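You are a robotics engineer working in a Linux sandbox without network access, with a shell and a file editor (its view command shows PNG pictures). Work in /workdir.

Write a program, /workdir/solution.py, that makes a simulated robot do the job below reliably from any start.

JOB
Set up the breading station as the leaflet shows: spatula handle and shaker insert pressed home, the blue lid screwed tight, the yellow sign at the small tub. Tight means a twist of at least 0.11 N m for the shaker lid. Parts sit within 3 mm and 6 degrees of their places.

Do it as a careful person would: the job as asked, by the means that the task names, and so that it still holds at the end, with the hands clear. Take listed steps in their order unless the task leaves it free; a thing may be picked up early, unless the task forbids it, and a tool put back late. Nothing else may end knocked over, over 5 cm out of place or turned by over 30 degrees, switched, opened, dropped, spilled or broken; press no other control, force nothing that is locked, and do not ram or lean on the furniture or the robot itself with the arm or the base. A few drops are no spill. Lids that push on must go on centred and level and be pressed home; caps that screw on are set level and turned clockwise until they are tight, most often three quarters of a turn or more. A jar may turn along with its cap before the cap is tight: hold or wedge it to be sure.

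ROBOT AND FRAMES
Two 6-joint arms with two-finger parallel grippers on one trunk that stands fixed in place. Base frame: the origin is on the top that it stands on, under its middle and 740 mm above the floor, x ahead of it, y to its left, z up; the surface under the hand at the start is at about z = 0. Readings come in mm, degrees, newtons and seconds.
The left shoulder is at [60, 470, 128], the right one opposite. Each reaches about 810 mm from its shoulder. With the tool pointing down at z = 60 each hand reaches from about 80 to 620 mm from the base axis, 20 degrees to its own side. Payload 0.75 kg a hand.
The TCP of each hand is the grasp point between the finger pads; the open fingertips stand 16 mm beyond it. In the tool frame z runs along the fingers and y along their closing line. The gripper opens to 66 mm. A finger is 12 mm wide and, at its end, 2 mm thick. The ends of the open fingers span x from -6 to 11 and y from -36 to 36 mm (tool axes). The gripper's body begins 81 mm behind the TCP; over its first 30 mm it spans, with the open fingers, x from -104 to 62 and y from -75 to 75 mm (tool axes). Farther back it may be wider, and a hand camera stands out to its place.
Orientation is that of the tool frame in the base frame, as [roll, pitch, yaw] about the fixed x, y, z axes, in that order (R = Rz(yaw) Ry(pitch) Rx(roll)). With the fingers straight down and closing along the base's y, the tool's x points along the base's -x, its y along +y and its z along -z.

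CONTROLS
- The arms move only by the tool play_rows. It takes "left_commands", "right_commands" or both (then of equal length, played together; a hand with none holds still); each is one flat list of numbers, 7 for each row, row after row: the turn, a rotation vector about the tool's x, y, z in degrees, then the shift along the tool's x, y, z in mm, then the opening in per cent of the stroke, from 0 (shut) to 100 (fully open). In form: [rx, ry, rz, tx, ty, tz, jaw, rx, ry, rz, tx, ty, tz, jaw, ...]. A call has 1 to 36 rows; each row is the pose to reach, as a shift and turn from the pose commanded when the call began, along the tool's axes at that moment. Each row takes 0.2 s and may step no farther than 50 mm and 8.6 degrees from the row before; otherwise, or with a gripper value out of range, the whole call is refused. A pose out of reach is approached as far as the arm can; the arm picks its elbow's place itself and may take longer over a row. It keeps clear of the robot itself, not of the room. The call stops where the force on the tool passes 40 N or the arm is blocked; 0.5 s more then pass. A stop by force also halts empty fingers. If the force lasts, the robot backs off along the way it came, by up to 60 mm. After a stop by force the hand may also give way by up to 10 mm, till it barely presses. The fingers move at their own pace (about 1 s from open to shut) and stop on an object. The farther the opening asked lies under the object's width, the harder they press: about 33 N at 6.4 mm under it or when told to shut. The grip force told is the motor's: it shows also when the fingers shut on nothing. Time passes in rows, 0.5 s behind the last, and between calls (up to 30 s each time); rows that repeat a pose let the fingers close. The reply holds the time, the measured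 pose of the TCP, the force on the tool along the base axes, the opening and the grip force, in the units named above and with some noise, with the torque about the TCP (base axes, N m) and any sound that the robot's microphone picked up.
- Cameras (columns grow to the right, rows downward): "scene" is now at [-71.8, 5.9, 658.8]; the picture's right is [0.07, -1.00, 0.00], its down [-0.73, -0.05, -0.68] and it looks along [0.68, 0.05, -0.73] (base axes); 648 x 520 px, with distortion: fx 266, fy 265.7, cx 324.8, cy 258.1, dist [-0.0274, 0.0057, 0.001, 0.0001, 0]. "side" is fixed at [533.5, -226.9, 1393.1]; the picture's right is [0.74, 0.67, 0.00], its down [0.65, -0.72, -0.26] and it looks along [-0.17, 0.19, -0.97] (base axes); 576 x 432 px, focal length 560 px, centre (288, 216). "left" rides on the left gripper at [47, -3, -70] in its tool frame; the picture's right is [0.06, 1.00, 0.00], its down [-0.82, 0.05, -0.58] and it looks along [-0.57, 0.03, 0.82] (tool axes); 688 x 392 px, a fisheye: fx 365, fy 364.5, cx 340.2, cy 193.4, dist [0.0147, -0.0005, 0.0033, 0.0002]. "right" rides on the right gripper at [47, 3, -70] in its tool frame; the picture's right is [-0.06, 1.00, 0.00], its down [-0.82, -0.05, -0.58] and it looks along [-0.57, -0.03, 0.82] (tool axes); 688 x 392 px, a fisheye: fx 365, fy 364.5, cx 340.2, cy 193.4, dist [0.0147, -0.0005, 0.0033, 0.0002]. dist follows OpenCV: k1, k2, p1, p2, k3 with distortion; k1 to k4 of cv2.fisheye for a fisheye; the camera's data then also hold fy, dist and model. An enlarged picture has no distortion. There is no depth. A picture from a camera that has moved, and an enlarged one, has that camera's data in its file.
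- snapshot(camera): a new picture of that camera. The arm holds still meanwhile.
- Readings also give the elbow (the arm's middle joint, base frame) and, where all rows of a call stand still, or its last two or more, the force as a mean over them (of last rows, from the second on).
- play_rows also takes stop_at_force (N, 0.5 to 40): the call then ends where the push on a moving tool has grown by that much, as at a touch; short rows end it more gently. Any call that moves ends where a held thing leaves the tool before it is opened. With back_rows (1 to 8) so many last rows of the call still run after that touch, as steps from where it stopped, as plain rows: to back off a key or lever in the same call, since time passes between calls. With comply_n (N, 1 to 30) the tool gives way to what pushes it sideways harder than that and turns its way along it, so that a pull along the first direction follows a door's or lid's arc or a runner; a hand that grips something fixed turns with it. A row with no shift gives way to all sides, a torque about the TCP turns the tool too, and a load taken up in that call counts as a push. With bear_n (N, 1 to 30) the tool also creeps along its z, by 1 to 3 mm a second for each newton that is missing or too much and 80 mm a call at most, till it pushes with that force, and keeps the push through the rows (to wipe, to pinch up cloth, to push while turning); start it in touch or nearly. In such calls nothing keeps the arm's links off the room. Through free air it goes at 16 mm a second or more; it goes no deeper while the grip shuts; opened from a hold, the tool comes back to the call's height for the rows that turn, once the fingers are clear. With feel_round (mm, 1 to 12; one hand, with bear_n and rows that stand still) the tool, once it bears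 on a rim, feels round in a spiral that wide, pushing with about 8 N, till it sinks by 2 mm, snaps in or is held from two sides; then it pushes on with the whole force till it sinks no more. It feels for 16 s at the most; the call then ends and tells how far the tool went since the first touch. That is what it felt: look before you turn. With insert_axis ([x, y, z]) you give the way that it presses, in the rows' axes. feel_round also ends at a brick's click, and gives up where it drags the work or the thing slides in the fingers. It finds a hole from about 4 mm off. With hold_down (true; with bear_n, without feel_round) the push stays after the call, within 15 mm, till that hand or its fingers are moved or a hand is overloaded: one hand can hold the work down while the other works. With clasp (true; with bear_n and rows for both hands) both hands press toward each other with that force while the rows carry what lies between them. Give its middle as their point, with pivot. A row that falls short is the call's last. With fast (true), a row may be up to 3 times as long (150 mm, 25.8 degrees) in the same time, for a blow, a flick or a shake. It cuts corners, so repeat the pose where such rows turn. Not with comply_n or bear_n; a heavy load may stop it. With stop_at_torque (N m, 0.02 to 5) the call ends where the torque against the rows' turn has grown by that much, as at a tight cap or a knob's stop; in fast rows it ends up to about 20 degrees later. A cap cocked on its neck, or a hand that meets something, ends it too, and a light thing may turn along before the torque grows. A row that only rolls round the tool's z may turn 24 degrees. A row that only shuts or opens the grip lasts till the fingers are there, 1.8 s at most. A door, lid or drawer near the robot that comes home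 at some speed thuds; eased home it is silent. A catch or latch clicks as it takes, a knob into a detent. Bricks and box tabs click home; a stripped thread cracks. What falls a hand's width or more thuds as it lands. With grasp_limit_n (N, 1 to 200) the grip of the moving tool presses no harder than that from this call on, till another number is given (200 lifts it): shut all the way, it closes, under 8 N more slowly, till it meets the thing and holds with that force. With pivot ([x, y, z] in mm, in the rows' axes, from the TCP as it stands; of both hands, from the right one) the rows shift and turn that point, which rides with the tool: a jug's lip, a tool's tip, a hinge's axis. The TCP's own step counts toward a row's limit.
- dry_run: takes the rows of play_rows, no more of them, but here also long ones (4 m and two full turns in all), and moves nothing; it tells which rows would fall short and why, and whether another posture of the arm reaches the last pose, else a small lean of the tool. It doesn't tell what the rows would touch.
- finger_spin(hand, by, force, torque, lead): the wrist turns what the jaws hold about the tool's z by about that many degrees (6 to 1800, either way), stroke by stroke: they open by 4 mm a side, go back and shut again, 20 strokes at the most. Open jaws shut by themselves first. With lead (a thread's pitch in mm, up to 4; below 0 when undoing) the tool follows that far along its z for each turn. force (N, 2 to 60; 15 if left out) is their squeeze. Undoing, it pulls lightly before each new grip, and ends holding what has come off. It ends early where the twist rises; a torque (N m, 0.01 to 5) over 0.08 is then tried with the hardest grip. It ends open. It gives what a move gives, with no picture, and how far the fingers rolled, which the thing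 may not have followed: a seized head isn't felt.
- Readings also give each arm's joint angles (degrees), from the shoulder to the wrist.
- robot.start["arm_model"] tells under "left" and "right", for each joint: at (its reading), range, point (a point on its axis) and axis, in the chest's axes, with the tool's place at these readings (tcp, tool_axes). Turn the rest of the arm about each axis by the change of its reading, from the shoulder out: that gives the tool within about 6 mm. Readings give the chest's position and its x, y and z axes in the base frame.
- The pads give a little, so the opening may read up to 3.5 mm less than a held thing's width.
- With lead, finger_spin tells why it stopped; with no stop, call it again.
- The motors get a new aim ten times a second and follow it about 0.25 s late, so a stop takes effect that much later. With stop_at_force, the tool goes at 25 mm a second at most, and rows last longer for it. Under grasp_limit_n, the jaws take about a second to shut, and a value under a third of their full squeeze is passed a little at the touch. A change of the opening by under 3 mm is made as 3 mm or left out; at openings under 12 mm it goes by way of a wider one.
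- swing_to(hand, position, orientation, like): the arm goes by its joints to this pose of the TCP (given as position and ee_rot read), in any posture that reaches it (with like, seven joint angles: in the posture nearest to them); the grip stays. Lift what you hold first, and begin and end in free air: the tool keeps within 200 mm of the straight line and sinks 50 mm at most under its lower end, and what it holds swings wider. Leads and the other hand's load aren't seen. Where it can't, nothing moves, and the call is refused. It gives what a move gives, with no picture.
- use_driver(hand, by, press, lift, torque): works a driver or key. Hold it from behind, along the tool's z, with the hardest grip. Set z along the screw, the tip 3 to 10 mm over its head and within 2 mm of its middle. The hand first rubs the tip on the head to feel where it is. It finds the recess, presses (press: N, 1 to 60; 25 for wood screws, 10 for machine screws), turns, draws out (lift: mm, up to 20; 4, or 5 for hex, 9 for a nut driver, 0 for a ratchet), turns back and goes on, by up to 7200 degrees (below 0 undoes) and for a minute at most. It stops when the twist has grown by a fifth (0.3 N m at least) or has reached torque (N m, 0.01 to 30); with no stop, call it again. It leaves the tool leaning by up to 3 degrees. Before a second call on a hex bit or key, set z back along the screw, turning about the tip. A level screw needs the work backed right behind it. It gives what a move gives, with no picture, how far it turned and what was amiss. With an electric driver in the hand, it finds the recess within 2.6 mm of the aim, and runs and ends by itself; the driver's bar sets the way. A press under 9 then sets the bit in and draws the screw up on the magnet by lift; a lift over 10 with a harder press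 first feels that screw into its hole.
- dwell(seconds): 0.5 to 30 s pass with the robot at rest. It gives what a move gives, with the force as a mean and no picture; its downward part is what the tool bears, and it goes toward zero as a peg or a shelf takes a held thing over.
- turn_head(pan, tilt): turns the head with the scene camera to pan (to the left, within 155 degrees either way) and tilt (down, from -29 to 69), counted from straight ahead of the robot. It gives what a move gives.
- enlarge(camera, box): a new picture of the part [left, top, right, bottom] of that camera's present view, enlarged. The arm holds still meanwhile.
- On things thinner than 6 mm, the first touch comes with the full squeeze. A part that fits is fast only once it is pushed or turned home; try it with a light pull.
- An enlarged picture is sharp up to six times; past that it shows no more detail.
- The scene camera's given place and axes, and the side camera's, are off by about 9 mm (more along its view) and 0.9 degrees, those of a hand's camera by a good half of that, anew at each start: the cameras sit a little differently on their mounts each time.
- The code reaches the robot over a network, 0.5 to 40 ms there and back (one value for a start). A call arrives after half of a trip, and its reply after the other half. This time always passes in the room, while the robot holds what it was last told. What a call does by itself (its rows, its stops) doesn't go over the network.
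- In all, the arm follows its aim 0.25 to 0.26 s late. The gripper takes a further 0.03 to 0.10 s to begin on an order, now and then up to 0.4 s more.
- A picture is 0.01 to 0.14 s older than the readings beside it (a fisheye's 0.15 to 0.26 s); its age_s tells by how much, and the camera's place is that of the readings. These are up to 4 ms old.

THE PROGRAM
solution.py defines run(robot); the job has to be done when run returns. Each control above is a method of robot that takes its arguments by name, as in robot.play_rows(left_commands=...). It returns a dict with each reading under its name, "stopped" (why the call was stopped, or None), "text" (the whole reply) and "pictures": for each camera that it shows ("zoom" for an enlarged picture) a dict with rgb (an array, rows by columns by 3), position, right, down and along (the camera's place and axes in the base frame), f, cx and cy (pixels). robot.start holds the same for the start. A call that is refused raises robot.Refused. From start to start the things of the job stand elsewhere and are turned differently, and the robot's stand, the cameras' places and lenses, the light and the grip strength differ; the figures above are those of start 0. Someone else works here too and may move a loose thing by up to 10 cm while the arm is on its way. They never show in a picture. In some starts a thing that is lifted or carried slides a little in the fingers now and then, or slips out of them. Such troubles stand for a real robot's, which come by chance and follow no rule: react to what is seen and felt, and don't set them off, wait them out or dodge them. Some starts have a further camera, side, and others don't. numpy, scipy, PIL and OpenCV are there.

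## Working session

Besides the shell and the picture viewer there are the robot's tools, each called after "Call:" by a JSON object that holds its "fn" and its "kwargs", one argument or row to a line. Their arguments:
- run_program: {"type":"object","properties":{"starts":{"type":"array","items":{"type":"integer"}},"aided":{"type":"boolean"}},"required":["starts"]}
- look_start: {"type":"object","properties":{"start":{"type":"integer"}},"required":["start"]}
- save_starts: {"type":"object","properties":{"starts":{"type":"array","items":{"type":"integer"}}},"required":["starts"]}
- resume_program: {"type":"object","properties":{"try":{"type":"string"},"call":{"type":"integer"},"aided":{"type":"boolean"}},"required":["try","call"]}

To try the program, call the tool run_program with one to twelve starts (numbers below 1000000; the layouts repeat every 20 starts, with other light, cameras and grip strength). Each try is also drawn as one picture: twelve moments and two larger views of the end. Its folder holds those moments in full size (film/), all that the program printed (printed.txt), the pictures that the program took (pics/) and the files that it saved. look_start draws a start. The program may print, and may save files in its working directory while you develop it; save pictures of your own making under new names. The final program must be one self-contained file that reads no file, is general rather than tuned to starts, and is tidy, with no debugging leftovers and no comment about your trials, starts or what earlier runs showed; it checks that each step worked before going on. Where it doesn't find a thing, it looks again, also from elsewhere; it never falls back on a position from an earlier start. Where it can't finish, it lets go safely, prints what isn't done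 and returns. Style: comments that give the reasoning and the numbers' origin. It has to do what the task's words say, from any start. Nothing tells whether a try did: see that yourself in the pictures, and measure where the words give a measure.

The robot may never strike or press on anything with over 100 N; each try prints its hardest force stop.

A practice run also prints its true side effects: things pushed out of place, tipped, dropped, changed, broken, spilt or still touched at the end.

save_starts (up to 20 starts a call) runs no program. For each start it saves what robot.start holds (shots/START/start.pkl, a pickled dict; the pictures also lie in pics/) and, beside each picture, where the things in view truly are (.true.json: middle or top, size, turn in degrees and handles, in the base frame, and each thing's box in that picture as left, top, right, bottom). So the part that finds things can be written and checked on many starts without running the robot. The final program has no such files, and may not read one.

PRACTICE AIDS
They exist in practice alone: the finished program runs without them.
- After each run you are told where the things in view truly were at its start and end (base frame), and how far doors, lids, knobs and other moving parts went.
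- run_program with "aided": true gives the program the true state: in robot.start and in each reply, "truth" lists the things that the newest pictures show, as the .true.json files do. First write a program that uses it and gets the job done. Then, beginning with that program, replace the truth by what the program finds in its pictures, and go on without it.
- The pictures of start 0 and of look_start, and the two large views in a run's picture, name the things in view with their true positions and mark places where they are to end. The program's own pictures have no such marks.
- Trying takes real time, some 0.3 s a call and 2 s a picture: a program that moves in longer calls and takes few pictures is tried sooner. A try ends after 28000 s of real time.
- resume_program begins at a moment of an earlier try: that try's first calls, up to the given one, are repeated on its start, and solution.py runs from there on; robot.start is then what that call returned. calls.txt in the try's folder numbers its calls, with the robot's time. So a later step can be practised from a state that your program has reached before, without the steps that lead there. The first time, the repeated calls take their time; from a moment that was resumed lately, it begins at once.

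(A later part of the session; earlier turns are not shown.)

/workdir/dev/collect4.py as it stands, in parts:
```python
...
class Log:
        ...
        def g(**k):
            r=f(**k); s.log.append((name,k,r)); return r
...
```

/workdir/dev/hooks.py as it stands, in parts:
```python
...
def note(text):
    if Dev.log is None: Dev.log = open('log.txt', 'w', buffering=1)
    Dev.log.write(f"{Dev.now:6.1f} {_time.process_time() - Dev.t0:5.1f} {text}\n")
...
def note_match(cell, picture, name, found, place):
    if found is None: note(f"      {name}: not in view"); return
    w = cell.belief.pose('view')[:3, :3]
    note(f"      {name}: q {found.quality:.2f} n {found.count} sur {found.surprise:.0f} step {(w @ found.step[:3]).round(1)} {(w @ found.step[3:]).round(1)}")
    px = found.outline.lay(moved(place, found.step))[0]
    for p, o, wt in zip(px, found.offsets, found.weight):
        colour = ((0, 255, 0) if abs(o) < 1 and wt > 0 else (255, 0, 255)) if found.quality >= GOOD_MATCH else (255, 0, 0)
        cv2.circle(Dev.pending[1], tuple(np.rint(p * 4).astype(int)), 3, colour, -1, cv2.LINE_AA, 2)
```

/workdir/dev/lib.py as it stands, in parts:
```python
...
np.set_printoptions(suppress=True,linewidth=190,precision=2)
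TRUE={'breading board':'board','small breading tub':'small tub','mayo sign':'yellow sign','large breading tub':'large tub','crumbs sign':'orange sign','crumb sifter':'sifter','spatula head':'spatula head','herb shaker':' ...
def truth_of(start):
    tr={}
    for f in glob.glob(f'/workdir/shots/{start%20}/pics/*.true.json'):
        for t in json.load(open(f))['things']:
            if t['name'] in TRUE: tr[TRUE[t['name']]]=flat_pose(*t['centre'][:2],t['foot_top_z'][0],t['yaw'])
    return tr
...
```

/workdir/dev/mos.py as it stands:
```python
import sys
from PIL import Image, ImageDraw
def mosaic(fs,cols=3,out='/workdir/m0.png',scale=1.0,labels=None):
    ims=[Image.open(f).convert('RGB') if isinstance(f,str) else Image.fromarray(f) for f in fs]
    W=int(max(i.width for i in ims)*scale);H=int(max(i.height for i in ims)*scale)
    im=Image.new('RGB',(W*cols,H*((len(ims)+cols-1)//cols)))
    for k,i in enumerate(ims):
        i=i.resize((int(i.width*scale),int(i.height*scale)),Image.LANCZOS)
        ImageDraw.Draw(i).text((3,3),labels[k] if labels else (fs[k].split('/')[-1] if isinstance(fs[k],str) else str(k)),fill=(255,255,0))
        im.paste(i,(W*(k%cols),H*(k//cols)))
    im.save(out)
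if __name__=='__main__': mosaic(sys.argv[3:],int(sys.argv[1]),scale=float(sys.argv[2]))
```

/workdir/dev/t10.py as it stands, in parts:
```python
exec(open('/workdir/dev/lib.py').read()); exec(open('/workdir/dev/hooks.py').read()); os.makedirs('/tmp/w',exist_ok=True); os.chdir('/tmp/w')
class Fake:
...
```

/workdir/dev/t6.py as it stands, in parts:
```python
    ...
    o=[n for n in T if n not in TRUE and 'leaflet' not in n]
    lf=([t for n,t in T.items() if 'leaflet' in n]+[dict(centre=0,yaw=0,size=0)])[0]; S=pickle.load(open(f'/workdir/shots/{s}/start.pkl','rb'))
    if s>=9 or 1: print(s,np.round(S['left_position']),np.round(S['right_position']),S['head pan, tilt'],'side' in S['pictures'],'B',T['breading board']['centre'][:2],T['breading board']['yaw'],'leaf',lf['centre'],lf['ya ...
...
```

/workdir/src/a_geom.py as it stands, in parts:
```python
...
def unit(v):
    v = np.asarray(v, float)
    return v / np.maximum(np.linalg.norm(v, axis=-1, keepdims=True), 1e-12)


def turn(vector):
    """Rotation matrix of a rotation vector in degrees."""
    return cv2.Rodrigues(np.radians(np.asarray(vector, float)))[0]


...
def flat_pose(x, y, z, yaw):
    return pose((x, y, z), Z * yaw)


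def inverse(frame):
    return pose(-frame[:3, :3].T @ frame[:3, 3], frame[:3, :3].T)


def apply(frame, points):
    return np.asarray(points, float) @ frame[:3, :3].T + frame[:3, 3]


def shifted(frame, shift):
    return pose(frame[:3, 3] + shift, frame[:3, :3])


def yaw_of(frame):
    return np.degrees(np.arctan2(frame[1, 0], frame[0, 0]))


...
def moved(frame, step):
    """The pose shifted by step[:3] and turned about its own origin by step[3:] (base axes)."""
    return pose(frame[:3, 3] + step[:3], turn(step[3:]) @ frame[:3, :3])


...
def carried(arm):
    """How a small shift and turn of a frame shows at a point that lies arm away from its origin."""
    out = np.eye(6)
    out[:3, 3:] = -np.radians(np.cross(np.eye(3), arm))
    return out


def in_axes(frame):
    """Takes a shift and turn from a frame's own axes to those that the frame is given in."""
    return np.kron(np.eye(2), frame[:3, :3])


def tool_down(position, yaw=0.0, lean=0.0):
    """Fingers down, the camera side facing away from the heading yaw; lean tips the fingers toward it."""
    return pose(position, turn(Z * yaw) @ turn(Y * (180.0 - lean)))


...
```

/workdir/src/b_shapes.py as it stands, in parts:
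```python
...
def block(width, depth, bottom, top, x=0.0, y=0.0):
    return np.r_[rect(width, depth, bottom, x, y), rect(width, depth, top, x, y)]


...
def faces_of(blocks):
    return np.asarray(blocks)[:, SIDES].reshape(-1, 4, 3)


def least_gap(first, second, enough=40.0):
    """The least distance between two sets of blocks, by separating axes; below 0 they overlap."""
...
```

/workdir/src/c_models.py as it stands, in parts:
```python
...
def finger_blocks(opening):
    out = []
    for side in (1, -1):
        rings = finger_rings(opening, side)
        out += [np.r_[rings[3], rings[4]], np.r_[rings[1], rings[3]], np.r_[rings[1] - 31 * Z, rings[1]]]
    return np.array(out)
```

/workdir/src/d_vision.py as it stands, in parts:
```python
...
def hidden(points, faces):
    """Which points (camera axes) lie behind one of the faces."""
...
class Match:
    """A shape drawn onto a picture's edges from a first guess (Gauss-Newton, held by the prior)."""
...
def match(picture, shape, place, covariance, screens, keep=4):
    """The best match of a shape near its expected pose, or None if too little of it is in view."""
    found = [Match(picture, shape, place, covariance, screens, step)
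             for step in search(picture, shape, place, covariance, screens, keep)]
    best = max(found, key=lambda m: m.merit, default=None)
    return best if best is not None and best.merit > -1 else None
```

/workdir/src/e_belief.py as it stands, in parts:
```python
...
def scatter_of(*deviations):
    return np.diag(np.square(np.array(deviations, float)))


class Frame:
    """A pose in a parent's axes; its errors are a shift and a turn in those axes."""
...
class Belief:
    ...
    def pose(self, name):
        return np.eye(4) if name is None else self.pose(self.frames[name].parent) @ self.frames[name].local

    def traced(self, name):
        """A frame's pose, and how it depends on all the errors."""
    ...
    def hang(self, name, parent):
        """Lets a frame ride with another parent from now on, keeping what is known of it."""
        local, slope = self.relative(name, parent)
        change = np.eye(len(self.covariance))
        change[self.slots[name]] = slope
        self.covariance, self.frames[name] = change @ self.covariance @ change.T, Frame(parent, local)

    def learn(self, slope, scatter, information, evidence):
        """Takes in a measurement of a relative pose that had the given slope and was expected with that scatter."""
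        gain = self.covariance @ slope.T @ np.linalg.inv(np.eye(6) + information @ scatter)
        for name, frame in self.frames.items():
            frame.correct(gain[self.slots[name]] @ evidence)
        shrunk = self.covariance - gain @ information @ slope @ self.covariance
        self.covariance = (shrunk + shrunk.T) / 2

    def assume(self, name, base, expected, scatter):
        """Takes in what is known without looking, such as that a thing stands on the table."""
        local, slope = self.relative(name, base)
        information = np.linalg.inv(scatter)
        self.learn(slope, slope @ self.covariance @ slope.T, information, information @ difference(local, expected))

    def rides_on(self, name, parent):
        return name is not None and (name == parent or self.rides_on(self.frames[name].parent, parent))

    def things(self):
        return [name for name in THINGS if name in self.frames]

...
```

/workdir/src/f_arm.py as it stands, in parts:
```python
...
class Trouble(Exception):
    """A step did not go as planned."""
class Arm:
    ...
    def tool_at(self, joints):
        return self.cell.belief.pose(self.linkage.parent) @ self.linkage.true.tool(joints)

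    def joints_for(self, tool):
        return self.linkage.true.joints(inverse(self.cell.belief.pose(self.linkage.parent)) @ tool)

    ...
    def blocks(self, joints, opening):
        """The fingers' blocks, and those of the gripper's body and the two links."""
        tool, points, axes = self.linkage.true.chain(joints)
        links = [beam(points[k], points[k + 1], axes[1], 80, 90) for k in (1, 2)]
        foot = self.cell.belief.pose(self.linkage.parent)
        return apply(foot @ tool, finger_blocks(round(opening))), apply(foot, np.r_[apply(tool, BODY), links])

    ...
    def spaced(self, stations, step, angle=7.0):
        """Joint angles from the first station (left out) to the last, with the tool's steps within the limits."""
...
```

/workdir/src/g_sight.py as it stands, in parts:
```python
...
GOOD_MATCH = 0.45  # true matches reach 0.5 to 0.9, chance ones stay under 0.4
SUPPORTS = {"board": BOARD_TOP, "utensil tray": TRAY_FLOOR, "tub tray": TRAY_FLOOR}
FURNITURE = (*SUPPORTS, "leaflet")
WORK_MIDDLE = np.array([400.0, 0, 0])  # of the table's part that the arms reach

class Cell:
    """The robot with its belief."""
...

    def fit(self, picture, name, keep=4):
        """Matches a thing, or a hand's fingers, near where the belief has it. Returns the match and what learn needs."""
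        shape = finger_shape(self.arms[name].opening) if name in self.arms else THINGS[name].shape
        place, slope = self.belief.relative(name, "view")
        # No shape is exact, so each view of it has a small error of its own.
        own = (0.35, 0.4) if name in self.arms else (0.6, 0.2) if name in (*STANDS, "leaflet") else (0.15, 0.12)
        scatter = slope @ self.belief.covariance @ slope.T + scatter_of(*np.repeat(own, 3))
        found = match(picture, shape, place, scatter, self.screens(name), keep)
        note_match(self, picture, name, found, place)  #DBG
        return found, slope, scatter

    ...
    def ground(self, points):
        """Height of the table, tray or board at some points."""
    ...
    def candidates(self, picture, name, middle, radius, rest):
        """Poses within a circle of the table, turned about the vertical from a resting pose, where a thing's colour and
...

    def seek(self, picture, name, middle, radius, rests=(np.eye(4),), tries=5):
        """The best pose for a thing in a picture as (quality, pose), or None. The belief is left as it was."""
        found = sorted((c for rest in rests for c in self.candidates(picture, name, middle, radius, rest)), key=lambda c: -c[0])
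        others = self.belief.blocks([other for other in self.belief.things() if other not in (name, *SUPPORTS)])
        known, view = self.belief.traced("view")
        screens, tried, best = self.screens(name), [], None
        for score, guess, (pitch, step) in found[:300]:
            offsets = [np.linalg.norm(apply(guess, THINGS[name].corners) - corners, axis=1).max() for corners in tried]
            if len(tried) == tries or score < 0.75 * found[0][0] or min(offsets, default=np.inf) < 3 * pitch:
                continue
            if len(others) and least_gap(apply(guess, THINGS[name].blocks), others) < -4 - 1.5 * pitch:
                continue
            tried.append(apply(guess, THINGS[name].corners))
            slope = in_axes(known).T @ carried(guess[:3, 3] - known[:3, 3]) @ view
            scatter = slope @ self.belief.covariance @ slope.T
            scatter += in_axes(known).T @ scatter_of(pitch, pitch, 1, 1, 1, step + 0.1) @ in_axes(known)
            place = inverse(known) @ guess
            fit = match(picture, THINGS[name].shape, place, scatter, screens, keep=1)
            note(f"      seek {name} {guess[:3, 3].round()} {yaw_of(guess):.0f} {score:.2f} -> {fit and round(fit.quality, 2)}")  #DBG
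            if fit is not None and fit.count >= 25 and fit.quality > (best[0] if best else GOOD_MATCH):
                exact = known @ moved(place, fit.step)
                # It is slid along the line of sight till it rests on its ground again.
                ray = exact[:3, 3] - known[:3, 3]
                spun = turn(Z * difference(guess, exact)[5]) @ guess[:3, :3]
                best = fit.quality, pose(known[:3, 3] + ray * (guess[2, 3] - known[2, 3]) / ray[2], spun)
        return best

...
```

```bash
cd /workdir; python3 - <<'EOF'
s=open('src/g_sight.py').read()
a=s.index('    def seek(')
s=s[:a]+'''    def seek(self, picture, name, middle, radius, rests=(np.eye(4),), tries=4):
        """The best pose for a thing in a picture as (quality, pose), or None. The belief is left as it was."""
        found = sorted((c for rest in rests for c in self.candidates(picture, name, middle, radius, rest)), key=lambda c: -c[0])
        known, view = self.belief.traced("view")
        screens, tried, best = self.screens(name), [], None
        for score, guess, (pitch, step) in found:
            corners = apply(guess, THINGS[name].corners)
            if any(np.linalg.norm(corners - other, axis=1).max() < 3 * pitch for other in tried) or self.taken(name, guess, 1.5 * pitch):
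                continue
            if len(tried) == tries or (best and score < 0.75 * found[0][0]):
                break
            tried.append(corners)
            # The grid took up the camera's error across the table, but not that of its height and tilt.
            slope = np.diag([0, 0, 1, 1, 1, 0]) @ carried(guess[:3, 3] - known[:3, 3]) @ view
            scatter = slope @ self.belief.covariance @ slope.T + scatter_of(0.7 * pitch, 0.7 * pitch, 1, 1, 1, 0.7 * step + 0.1)
            place = inverse(known) @ guess
            fit = match(picture, THINGS[name].shape, place, in_axes(known).T @ scatter @ in_axes(known), screens, keep=1)
            note(f"      seek {name} {guess[:3, 3].round()} {yaw_of(guess):.0f} {score:.2f} -> {fit and round(fit.quality, 2)}")  #DBG
            if fit is not None and fit.count >= 25 and fit.quality > (best[0] if best else GOOD_MATCH):
                best = fit.quality, known @ moved(place, fit.step)
        return best

    def taken(self, name, place, slack):
        """Whether a thing at this pose would lie in another one; trays, board and leaflet don't share any ground."""
        if name in FURNITURE:
            others = [apply(self.belief.pose(other), THINGS[other].corners * [1, 1, 50]) for other in self.belief.things()
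                      if other != name and other in FURNITURE]
            return bool(others) and least_gap(apply(place, THINGS[name].corners * [1, 1, 50])[None], np.array(others)) < -10 - slack
        others = self.belief.blocks([other for other in self.belief.things() if other not in (name, *SUPPORTS)])
        return len(others) > 0 and least_gap(apply(place, THINGS[name].blocks), others) < -4 - slack

    def enter(self, picture, name, place):
        """Puts a thing that was found into the belief, as well known as the picture shows it and resting on its ground."""
        view = self.belief.pose("view")
        self.belief.put(name, Frame("view", inverse(view) @ place), scatter_of(8, 8, 15, 2, 2, 2))
        found, slope, scatter = self.fit(picture, name, narrow=True)
        if found is not None:
            self.belief.learn(slope, scatter, found.information, found.evidence)
        self.belief.hang(name, None)
        place = self.belief.pose(name)
        up = np.argmax(np.abs(place[2, :3]))
        level = pose(rotation=np.degrees(np.cross(place[:3, up] * np.sign(place[2, up]), Z)))[:3, :3] @ place[:3, :3]
        height = (0 if name in FURNITURE else self.ground(place[None, :3, 3])[0]) - (THINGS[name].corners @ level[2]).min()
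        play = (0.2, 0.05, 0.05) if name in FURNITURE else (0.6, 1.5, 1.5) if name in IN_STANDS else (0.6, 0.3, 0.3)
        self.belief.assume(name, None, pose(np.r_[place[:2, 3], height], level), scatter_of(1e3, 1e3, *play, 1e3))
        note(f"   enter {name} {self.belief.pose(name)[:3, 3].round(1)} {yaw_of(self.belief.pose(name)):.1f}")  #DBG
'''
s=s.replace("    def fit(self, picture, name, keep=4):","    def fit(self, picture, name, narrow=False):")
s=s.replace('''        found = match(picture, shape, place, scatter, self.screens(name), keep)
''','''        if narrow:
            found = Match(picture, shape, place, scatter, self.screens(name), np.zeros(6))
        else:
            found = match(picture, shape, place, scatter, self.screens(name))
''')
s=s.replace("        if found is not None:\n            self.belief.learn(slope","        if found.count:\n            self.belief.learn(slope")
s=s.replace('''WORK_MIDDLE =''','''IN_STANDS = ("spatula head", "spatula handle", "yellow sign", "orange sign")  # these may lean a little
WORK_MIDDLE =''')
open('src/g_sight.py','w').write(s)
s=open('dev/hooks.py').read()
s=s.replace("    if found is None: note","    if found is None or not found.count: note")
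open('dev/hooks.py','w').write(s)
EOF
cat > src/h_plan.py <<'EOF'


# ---------------------------------------------------------------------------------------------
# Planning: which hand takes a thing how, and by which way an arm gets somewhere.
# ---------------------------------------------------------------------------------------------

class Grasp:
    """The tool in a thing's axes. The fingers close along closing and reach depth past point; lean turns them
    about the closing line, away from straight down."""

    def __init__(self, point, closing, width, depth, lean, cost=0.0):
        closing = unit(closing)
        along = turn(closing * lean) @ unit(closing * closing[2] - Z)
        axes = np.c_[np.cross(closing, along), closing, along]
        self.pad = np.array([3.0, 0, TIP - depth])  # the fingers' ends lie 3 mm toward the camera
        self.pose = pose(point - axes @ self.pad, axes)
        self.width, self.cost = width, cost + (lean / 70) ** 2
        self.opening = min(width + 22, STROKE)

    def spun(self, angle):
        out = copy.copy(self)
        out.pose, out.spin = pose(rotation=Z * angle) @ self.pose, angle
        return out


def leans(most, step):
    return np.arange(-most, most + 1, step)


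def wall_grasps(side, height):
    outward = [0, 1, -4.5 / (height - 6)]
    return [Grasp([along, side / 2 - 2.7, height - 11], np.multiply(outward, way), 2.7, 10, lean, abs(along) / 15)
            for along in (0, -15, 15) for way in (1, -1) for lean in leans(45, 15)]


def sign_grasps():
    return ([Grasp([0, 0, 30], X, 50, 8, lean, 0.5) for lean in leans(50, 10)]
            + [Grasp([along, 0, 36], Y, 5, depth, lean, (12 - depth) / 5 + abs(along) / 30)
               for along in (0, -12, 12) for depth in (5, 12) for lean in leans(60, 15)])


GRASPS = {
    "spatula head": [Grasp([along, 0, 63], Y, 10.9, 8, lean, abs(along) / 40) for along in (0, -15, 15) for lean in leans(60, 10)]
    + [Grasp([0, 0, 62], X, 47.6, 8, lean, 1.0) for lean in leans(60, 15)],
    "spatula handle": [Grasp([0, 0, height], Y, 6, 10, lean, height / 100) for height in (55, 70, 90, 120, 155) for lean in leans(90, 15)],
    "shaker": [Grasp([0, 0, 50], Y, 49.5, 12, lean) for lean in leans(60, 10)],
    "insert": [Grasp([0, 0, 7], Y, 39, 3, lean, abs(lean) / 20) for lean in leans(36, 6)],
    "lid": [Grasp([0, 0, 15], Y, 49.2, 8, lean, abs(lean) / 30) for lean in leans(36, 6)],
    "sifter": [Grasp([0, 0, 48], Y, 22.4, 8, lean, abs(lean) / 30) for lean in leans(40, 10)],
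    "small tub": wall_grasps(105, 44), "large tub": wall_grasps(130, 50),
    "yellow sign": sign_grasps(), "orange sign": sign_grasps(),
}
# The table, and the trunk with the room that the robot keeps round it.
FIXED = np.array([block(2000, 3000, -50, 0, x=500), block(130, 130, 0, 750)])
BACK = pose((0, 0, -45))  # from here the open fingers go in along their length, and to here they draw back


def cheapest(options, surcharge):
    """The option (bound, ...) with the least bound plus surcharge, which is slow to tell and never below 0."""
    best = np.inf, None
    for option in sorted(options, key=lambda option: option[0]):
        if option[0] >= best[0]:
            break
        cost = option[0] + surcharge(option)
        if cost < best[0]:
            best = cost, option
    return best


def tightness(room):
    return np.inf if room < 1 else 0.3 * max(0.0, 7 - room)


class Planner:
    def __init__(self, cell):
        self.cell, self.belief = cell, cell.belief

    def obstacles(self, but=(), arm=None):
        """Blocks of all that stands about, and of the given arm with its load."""
        loose = [name for name in self.belief.things() if name not in but and not any(
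            self.belief.rides_on(name, other.name) for other in self.cell.arms.values() if other is not arm)]
        return np.concatenate([FIXED, self.belief.blocks(loose)] + (list(arm.blocks(arm.joints, arm.opening)) if arm else []))

    def room(self, arm, joints, opening, obstacles, load=None):
        """The least gap to the obstacles; body and links, less well known than the fingers, count as 6 mm thicker."""
        fingers, body = arm.blocks(joints, opening)
        if load is not None:
            fingers = np.r_[fingers, apply(arm.tool_at(joints), load)]
        return min(least_gap(fingers, obstacles), least_gap(body, obstacles, 46) - 6)

    def stances(self, name, place, rise, obstacles):
        """All ways to hold a thing at a pose and rise above it, as (strain, arm, kind of grasp, grasp, tightness)."""
        out = []
        for arm, (kind, base) in itertools.product(self.cell.arms.values(), enumerate(GRASPS[name])):
            for angle in range(0, 360, THINGS[name].period or 15):
                grasp = base.spun(angle)
                tool = place @ grasp.pose
                if tool[2, 2] > 0.2 or np.linalg.norm(tool[:3, 3] - tool[:3, 2] * arm.model.hand - arm.model.shoulder) > 600:
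                    continue
                postures = [arm.joints_for(t) for t in (tool, tool @ BACK, shifted(tool, Z * rise))]
                strain = max(arm.strain(joints) for joints in postures)
                if strain < np.inf and self.fits(name, kind):
                    tight = functools.cache(functools.partial(self.tightness_of, arm, postures, grasp.opening, obstacles))
                    out.append((strain + grasp.cost / 2, arm, kind, grasp, tight))
        return out

    def tightness_of(self, arm, postures, opening, obstacles):
        return tightness(min(self.room(arm, joints, opening, obstacles) for joints in postures))

    @staticmethod
    @functools.cache
    def fits(name, kind):
        grasp = GRASPS[name][kind]
        return least_gap(apply(grasp.pose, BODY), THINGS[name].blocks) > 6

    def transfer(self, name, seat, rises, keep_facing):
        """How to bring a thing to its seat: (arm, grasp), the second hand's (arm, grasp, meeting place) or None,
        and the angle by which the thing will sit turned in its seat, as its symmetry allows."""
        obstacles = self.obstacles(but=[name])
        picks = self.stances(name, self.belief.pose(name), rises[0], obstacles)
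        places = self.stances(name, seat, rises[1], obstacles)
        turned = 0.0 if THINGS[name].period == 0 else np.inf if keep_facing else 4.0
        direct = [(a[0] + b[0] + (turned if a[3].spin != b[3].spin else 0), a, b) for a in picks for b in places if a[1:3] == b[1:3]]
        cost, option = cheapest(direct, lambda option: option[1][4]() + option[2][4]())
        plan = option and (option[1][1::2][:2], None, option[2][3].spin - option[1][3].spin)
        note(f"   plan {name}: {len(picks)} picks {len(places)} places, direct {cost:.1f}")  #DBG
        extra = 3.0  # a second grasp is a second chance of a mishap
        if cost > extra + 1:
            picks, places = ([s for s in sorted(stances, key=lambda s: s[0])[:150] if s[4]() < np.inf] for stances in (picks, places))
            pairs = [(extra + a[0] + b[0] + a[4]() + b[4](), a, b) for a in picks for b in places if a[1] is not b[1]]
            meetings = {}

            def surcharge(option):
                price, meetings[option[1][3], option[2][3]] = self.meeting(name, option[1][1], option[1][3], option[2][1], option[2][3], obstacles)
                return price

            other, option = cheapest([pair for pair in pairs if pair[0] < cost], surcharge)
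            note(f"   plan {name}: handover {other:.1f} after {len(meetings)}")  #DBG
            if other < cost:
                first, second = option[1:]
                plan = (first[1], first[3]), (second[1], second[3], meetings[first[3], second[3]]), 0
        if plan is None:
            raise Trouble(f"no way to take the {name}")
        return plan

    def meeting(self, name, giver, held, taker, grasp, obstacles):
        """Cost and pose of the thing for handing it from one grasp to another, low over the table's middle."""
        def hand(which, place):
            return apply(place, np.r_[finger_blocks(round(which.opening)), BODY])

        apart = least_gap(hand(held, held.pose), hand(grasp, grasp.pose))
        if apart < 4:
            return np.inf, None
        apart = min(apart, least_gap(hand(held, held.pose @ BACK), hand(grasp, grasp.pose)),
                    least_gap(hand(held, held.pose), hand(grasp, grasp.pose @ BACK)))
        options = []
        for x, y, z, yaw in itertools.product((310, 370), (-70, 0, 70), (70, 120), range(0, 360, 30)):
            place = flat_pose(x, y, z, yaw)
            tools = [(giver, place @ held.pose), (taker, place @ grasp.pose)]
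            if all(np.linalg.norm(tool[:3, 3] - tool[:3, 2] * arm.model.hand - arm.model.shoulder) < 570 for arm, tool in tools):
                postures = [arm.joints_for(tool) for arm, tool in tools]
                options.append((giver.strain(postures[0]) + taker.strain(postures[1]) + (z - 70) / 200, place, postures))

        def surcharge(option):
            _, place, (mine, yours) = option
            load = apply(inverse(held.pose), THINGS[name].blocks)
            room = min(self.room(giver, mine, held.opening, obstacles, load), self.room(taker, yours, grasp.opening, obstacles),
                       least_gap(giver.blocks(mine, held.opening)[1], taker.blocks(yours, grasp.opening)[1]))
            return 0.0 if room > 18 else np.inf

        cost, option = cheapest(options, surcharge)
        return cost + tightness(apart - 3), option and option[1]

    def route(self, arm, goal):
        """Joint stations by which an arm gets to the goal's joint angles with 15 mm of room, or near its ends with what they have."""
        start, obstacles = arm.joints, self.obstacles(arm=self.cell.other(arm))
        opening = max(arm.opening, arm.jaw)
        load = arm.load and apply(self.belief.frames[arm.load].local, THINGS[arm.load].blocks)
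        ends = [(arm.tool_at(joints), self.room(arm, joints, opening, obstacles, load)) for joints in (start, goal)]

        def clear(stations):
            path = arm.spaced(stations, 20.0, 5.0)
            for k in sorted(range(len(path)), key=lambda k: -((k + 1) & -(k + 1))):  # coarse to fine
                tool = arm.tool_at(path[k])
                need = min([15.0] + [room - 1 + 0.1 * np.linalg.norm(tool[:3, 3] - end[:3, 3]) for end, room in ends])
                if self.room(arm, path[k], opening, obstacles, load) < need:
                    return False
            return True

        ways = [[arm.joints_for(shifted(end, Z * rise)) for (end, _), rise in zip(ends, rises) if rise]
                for rises in itertools.product((0, 30, 70, 140), repeat=2)]
        random = np.random.default_rng(0)
        for _ in range(120):
            spread = random.uniform(0.2, 1) * np.array([20, 20, 20, 15, 15, 15])
            ways.append([start + (goal - start) * share + [0, -12, 0, 0, 0, 0] + random.normal(size=6) * spread
                         for share in ([0.5], [0.15, 0.85])[random.integers(2)]])
        ways = [[start] + way + [goal] for way in ways if all(arm.strain(joints) < np.inf for joints in way)]
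        for stations in sorted(ways, key=lambda way: np.linalg.norm(np.diff(way, axis=0) * [8, 8, 6, 3, 3, 2], axis=1).sum()):
            if clear(stations):
                note(f"      route {arm.name} via {len(stations) - 2}; ends {ends[0][1]:.0f} {ends[1][1]:.0f}")  #DBG
                return stations[1:]
        raise Trouble(f"no free way for the {arm.name} hand")

    def outlook(self, arm, points, busy, keep_clear):
        """Joint angles from which an arm's camera sees some points past the busy arm, and crosses the head's line of sight."""
        target, head = points.mean(0), self.belief.pose("scene camera")
        obstacles = np.r_[self.obstacles(arm=busy), keep_clear]
        faces = faces_of(np.concatenate([self.obstacles(arm=busy)[len(FIXED):]]))
        mount = self.belief.frames[arm.camera].local
        options = []
        for yaw, dip, distance in itertools.product(range(0, 360, 20), (15, 30, 45), (230, 310, 390)):
            tool = tool_down((0, 0, 0), yaw, 55 - dip)
            sight = (tool @ mount)[:3, 2]
            tool[:3, 3] = target - sight * distance - apply(tool, mount[:3, 3])
            joints = arm.joints_for(tool)
            parallel = (sight @ unit(target - head[:3, 3])) ** 2
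            cost = arm.strain(joints) / 3 + 2 * parallel + dip / 60 + distance / 500 + np.abs(joints - arm.joints).max() / 200
            options.append((cost, joints, tool))

        def surcharge(option):
            _, joints, tool = option
            if self.room(arm, joints, STROKE, obstacles) < 25:
                return np.inf
            own = faces_of(np.concatenate(arm.blocks(joints, STROKE)))
            return sum(4 * hidden(apply(inverse(camera), points), apply(inverse(camera), screens)).mean()
                       for camera, screens in ((tool @ mount, faces), (head, own)))

        option = cheapest(options, surcharge)[1]
        return option and option[1]
EOF
cat > dev/t11.py <<'EOF'
exec(open('/workdir/dev/lib.py').read()); exec(open('/workdir/dev/hooks.py').read()); os.makedirs('/tmp/w',exist_ok=True); os.chdir('/tmp/w')
class Fake:
    def __init__(s,st): s.start=st
SE={n:('board',pose((h[0],h[1],12)),h[4]-12) for n,h in HOLDERS.items()}
SE.update({'spatula handle':('spatula head',pose((0,0,55)),20),'insert':('shaker',pose((0,0,82.6)),8),'lid':('shaker',pose((0,0,72)),21),'sifter':('large tub',pose((0,0,3)),47)})
def show(arm,g,T):
    t=T@g.pose; return f"{arm.name[0]} w{g.width:.0f} at{apply(g.pose,g.pad).round().astype(int).tolist()} lean{np.degrees(np.arccos(-t[2,2])):.0f} q{arm.joints_for(t).round().astype(int).tolist()}"
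for s in [int(a) for a in sys.argv[1:]]:
    c=Cell(Fake(pickle.load(open(f'/workdir/shots/{s}/start.pkl','rb')))); P=Planner(c); b=c.belief
    tr=truth_of(s); tr.setdefault('leaflet',flat_pose(623,-33,0,-90))
    for n,T in tr.items(): b.put(n,Frame(None,T),np.eye(6))
    print('==',s,tr['board'][:2,3])
    for n in ['spatula head','spatula handle','shaker','insert','lid','large tub','small tub','sifter','yellow sign','orange sign']:
        seat=b.pose(SE[n][0])@SE[n][1]; t=time.process_time()
        try:
            first,second,spin=P.transfer(n,seat,(55 if 'spat' in n else 25,SE[n][2]+15),'sign' in n)
            last=second or first
            print(f' {n[:9]:9} {time.process_time()-t:.1f}s',show(*first,b.pose(n)),'->',(f'MEET {second[2][:3,3]} {yaw_of(second[2]):.0f} ->' if second else ''),show(*last[:2],seat@pose(rotation=Z*spin)),spin)
        except Trouble as e: print(' ',e)
        b.put(n,Frame(None,seat),np.eye(6))
EOF
python3 dev/t11.py 0 9 12 17 3; grep plan /tmp/w/log.txt | head -14
```

```text
== 0 [373.  67.]
 spatula h 4.2s r w11 at[15, 0, 63] lean40 q[-3, 9, 119, 40, 71, -128] -> MEET [310. -70.  70.] -90 -> l w11 at[-15, 0, 63] lean40 q[-23, 23, 97, -48, 53, -86] 0
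 spatula h 1.8s r w6 at[0, 0, 120] lean15 q[13, 19, 84, 15, 78, -95] -> MEET [310. -70.  70.] -120 -> l w6 at[0, 0, 55] lean60 q[-19, 22, 101, -72, 59, -68] 0
 shaker    0.2s r w50 at[0, 0, 50] lean40 q[23, 7, 126, 52, 54, -117] ->  r w50 at[0, 0, 50] lean40 q[40, 39, 70, 40, 50, -71] 0
 insert    2.0s r w39 at[0, 0, 7] lean30 q[45, 20, 111, 8, 79, 12] ->  r w39 at[0, 0, 7] lean30 q[53, 33, 69, -15, 51, -150] 195
 lid       1.1s r w49 at[0, 0, 15] lean30 q[26, 14, 120, 6, 76, 8] ->  r w49 at[0, 0, 15] lean30 q[53, 34, 68, -15, 50, -150] 210
 large tub 0.5s l w3 at[-62, 0, 39] lean6 q[9, 10, 114, -7, 56, 0] ->  l w3 at[-62, 0, 39] lean6 q[-53, 32, 77, -4, 67, -52] 0
 small tub 0.5s l w3 at[50, 0, 33] lean7 q[-29, -6, 135, 6, 55, -46] ->  l w3 at[50, 0, 33] lean7 q[-53, 33, 77, 4, 76, -54] 0
 sifter    0.1s r w22 at[0, 0, 48] lean10 q[29, 23, 91, 11, 64, 100] ->  r w22 at[0, 0, 48] lean10 q[55, 36, 67, 6, 69, 143] 0
 yellow si 0.5s l w5 at[0, 0, 36] lean0 q[-38, -1, 129, 0, 52, 39] ->  l w5 at[0, 0, 36] lean0 q[-57, 14, 107, 0, 59, 33] 0
 orange si 0.6s l w50 at[0, 0, 30] lean10 q[-32, 4, 125, 10, 45, 129] ->  l w50 at[0, 0, 30] lean10 q[-70, 35, 73, 10, 69, 106] 0
== 9 [373. -33.]
 spatula h 0.3s r w11 at[0, 0, 63] lean60 q[-21, 14, 126, 50, 83, -145] ->  r w11 at[0, 0, 63] lean60 q[41, 44, 70, 71, 44, -94] 0
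 spatula h 0.4s r w6 at[0, 0, 70] lean60 q[-15, 30, 98, 54, 87, 47] ->  r w6 at[0, 0, 70] lean60 q[41, 39, 67, 64, 47, 95] 0
 shaker    0.1s r w50 at[0, 0, 50] lean10 q[41, -4, 131, -8, 46, -141] ->  r w50 at[0, 0, 50] lean10 q[45, 35, 70, -8, 68, -132] 0
 insert    2.6s r w39 at[0, 0, 7] lean6 q[46, -2, 136, -1, 52, -5] ->  r w39 at[0, 0, 7] lean6 q[44, 34, 62, -3, 79, -151] 150
 lid       1.2s r w49 at[0, 0, 15] lean12 q[21, -5, 140, 0, 57, -1] ->  r w49 at[0, 0, 15] lean12 q[45, 30, 71, -6, 69, -148] 180
 large tub 0.7s l w3 at[0, -62, 39] lean31 q[-6, -6, 141, -45, 38, 105] ->  l w3 at[0, -62, 39] lean31 q[-66, 40, 68, -10, 43, 32] 0
 small tub 0.7s l w3 at[50, 0, 33] lean31 q[-67, -3, 139, 40, 53, 73] ->  l w3 at[50, 0, 33] lean31 q[-69, 41, 67, 33, 69, 102] 0
 sifter    0.1s r w22 at[0, 0, 48] lean0 q[25, 17, 100, 0, 63, 108] ->  r w22 at[0, 0, 48] lean0 q[51, 25, 84, 0, 70, 141] 0
 yellow si 0.6s l w5 at[0, 0, 36] lean0 q[-51, 5, 121, 0, 54, 24] ->  l w5 at[0, 0, 36] lean0 q[-64, 28, 83, 0, 68, 26] 0
  no way to take the orange sign
== 12 [373. 117.]
 spatula h 6.7s r w11 at[15, 0, 63] lean40 q[6, 12, 114, 42, 70, -124] -> MEET [310. -70.  70.] -90 -> l w11 at[-15, 0, 63] lean40 q[-16, 20, 102, -48, 56, -79] 0
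 spatula h 2.8s r w6 at[0, 0, 120] lean15 q[20, 25, 75, 15, 80, -92] -> MEET [310. -70.  70.] -120 -> l w6 at[0, 0, 55] lean60 q[-13, 20, 104, -70, 64, -64] 0
 shaker    0.2s r w50 at[0, 0, 50] lean40 q[29, 11, 120, 52, 54, -114] ->  r w50 at[0, 0, 50] lean40 q[44, 47, 56, 36, 52, -62] 0
 insert    1.3s r w39 at[0, 0, 7] lean36 q[62, 28, 99, -10, 87, -14] ->  r w39 at[0, 0, 7] lean36 q[57, 39, 60, -21, 50, -143] 150
 lid       0.9s r w49 at[0, 0, 15] lean36 q[36, 23, 108, 1, 85, 2] ->  r w49 at[0, 0, 15] lean36 q[57, 40, 60, -21, 49, -143] 195
 large tub 0.4s l w3 at[-62, 0, 39] lean6 q[21, 10, 113, -7, 58, 13] ->  l w3 at[-62, 0, 39] lean6 q[-49, 25, 89, -4, 62, -47] 0
 small tub 0.5s l w3 at[50, 0, 33] lean16 q[-8, -4, 136, 1, 65, -21] ->  l w3 at[50, 0, 33] lean16 q[-44, 32, 79, -6, 84, -44] 0
 sifter    0.1s r w22 at[0, 0, 48] lean30 q[27, 28, 88, 34, 63, 83] ->  r w22 at[0, 0, 48] lean30 q[54, 34, 75, 23, 48, 132] 0
 yellow si 0.4s l w5 at[0, 0, 36] lean0 q[-25, -12, 141, 0, 51, 53] ->  l w5 at[0, 0, 36] lean0 q[-52, 7, 117, 0, 56, 38] 0
 orange si 0.5s l w50 at[0, 0, 30] lean10 q[-19, -5, 135, 8, 42, -36] ->  l w50 at[0, 0, 30] lean10 q[-67, 27, 87, 10, 63, -72] 0
== 17 [336.  67.]
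 spatula h 0.2s r w11 at[0, 0, 63] lean40 q[6, 8, 122, 45, 65, 57] ->  r w11 at[0, 0, 63] lean40 q[63, 36, 74, -43, 57, -98] 0
 spatula h 0.3s r w6 at[0, 0, 70] lean45 q[6, 28, 91, 46, 75, -116] ->  r w6 at[0, 0, 70] lean45 q[64, 32, 71, -46, 62, 80] 0
 shaker    0.1s r w50 at[0, 0, 50] lean0 q[48, 12, 108, 0, 60, 124] ->  r w50 at[0, 0, 50] lean0 q[66, 31, 75, 0, 73, -115] 0
 insert    1.9s r w39 at[0, 0, 7] lean0 q[57, 6, 125, 0, 49, -2] ->  r w39 at[0, 0, 7] lean0 q[66, 29, 70, 0, 81, -145] -105
 lid       1.2s r w49 at[0, 0, 15] lean0 q[40, -3, 135, 0, 47, -4] ->  r w49 at[0, 0, 15] lean0 q[66, 29, 71, 0, 80, -145] -90
 large tub 0.6s l w3 at[-62, 0, 39] lean6 q[12, 16, 105, -7, 61, 12] ->  l w3 at[-62, 0, 39] lean6 q[-54, 29, 81, -5, 73, 37] 0
 small tub 0.5s l w3 at[50, 0, 33] lean7 q[-18, -8, 138, 8, 53, -26] ->  l w3 at[50, 0, 33] lean7 q[-54, 30, 81, 6, 65, 33] 0
 sifter    0.2s r w22 at[0, 0, 48] lean10 q[37, 36, 69, 4, 84, 22] ->  r w22 at[0, 0, 48] lean10 q[69, 45, 51, 4, 75, 157] 0
 yellow si 0.5s l w5 at[0, 0, 36] lean0 q[-29, -7, 136, 0, 51, 58] ->  l w5 at[0, 0, 36] lean0 q[-40, 27, 86, 0, 67, 139] 0
 orange si 1.0s l w50 at[0, 0, 30] lean10 q[-24, 0, 128, 7, 42, -32] ->  l w50 at[0, 0, 30] lean10 q[-53, 6, 119, -8, 47, 41] 0
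== 3 [323. 117.]
 spatula h 8.2s r w11 at[15, 0, 63] lean40 q[11, -2, 134, 49, 58, -119] -> MEET [310. -70.  70.] -90 -> l w11 at[-15, 0, 63] lean40 q[-19, 13, 113, -51, 52, -77] 0
 spatula h 2.2s r w6 at[0, 0, 120] lean15 q[23, 12, 95, 15, 70, -81] -> MEET [310. -70.  70.] -120 -> l w6 at[0, 0, 55] lean60 q[-14, 12, 116, -73, 61, -60] 0
 shaker    0.2s r w50 at[0, 0, 50] lean40 q[40, 5, 129, 60, 39, -105] ->  r w50 at[0, 0, 50] lean40 q[48, 39, 71, 38, 45, -64] 0
 insert    2.9s r w39 at[0, 0, 7] lean30 q[57, 24, 103, 16, 79, 26] ->  r w39 at[0, 0, 7] lean30 q[52, 35, 65, 14, 53, 151] 240
 lid       1.5s r w49 at[0, 0, 15] lean36 q[59, 20, 113, -6, 83, -8] ->  r w49 at[0, 0, 15] lean36 q[51, 33, 72, 20, 43, 145] 195
 large tub 0.6s l w3 at[-62, 0, 39] lean6 q[19, 14, 108, -6, 61, 27] ->  l w3 at[-62, 0, 39] lean6 q[-54, 19, 97, -4, 59, -52] 0
 small tub 0.7s l w3 at[-50, 0, 33] lean7 q[35, -9, 139, -6, 55, 43] ->  l w3 at[-50, 0, 33] lean7 q[-38, 3, 123, -7, 50, -34] 0
 sifter    0.2s r w22 at[0, 0, 48] lean20 q[36, 20, 98, 22, 54, 105] ->  r w22 at[0, 0, 48] lean20 q[61, 34, 73, 12, 56, 146] 0
 yellow si 0.5s l w50 at[0, 0, 30] lean20 q[-14, -5, 138, -3, 67, -7] ->  l w50 at[0, 0, 30] lean20 q[-49, 11, 115, -16, 69, -41] 0
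 orange si 0.8s l w50 at[0, 0, 30] lean10 q[-15, -12, 142, 3, 40, -12] ->  l w50 at[0, 0, 30] lean10 q[-73, 24, 92, 11, 62, -78] 0
   0.0   0.3    plan spatula head: 85 picks 62 places, direct inf
   0.0   4.3    plan spatula head: handover 3.7 after 1862
   0.0   4.6    plan spatula handle: 98 picks 64 places, direct 5.2
   0.0   6.0    plan spatula handle: handover 4.3 after 124
   0.0   6.2    plan shaker: 52 picks 37 places, direct 0.3
   0.0   8.2    plan insert: 280 picks 100 places, direct 3.2
   0.0   9.4    plan lid: 266 picks 91 places, direct 1.6
   0.0   9.8    plan large tub: 129 picks 167 places, direct 0.0
   0.0  10.3    plan small tub: 111 picks 174 places, direct 0.0
   0.0  10.5    plan sifter: 32 picks 36 places, direct 0.6
   0.0  10.9    plan yellow sign: 118 picks 152 places, direct 0.0
   0.0  11.5    plan orange sign: 130 picks 163 places, direct 0.5
   0.0  11.8    plan spatula head: 85 picks 63 places, direct 0.8
   0.0  12.2    plan spatula handle: 98 picks 72 places, direct 1.5
```

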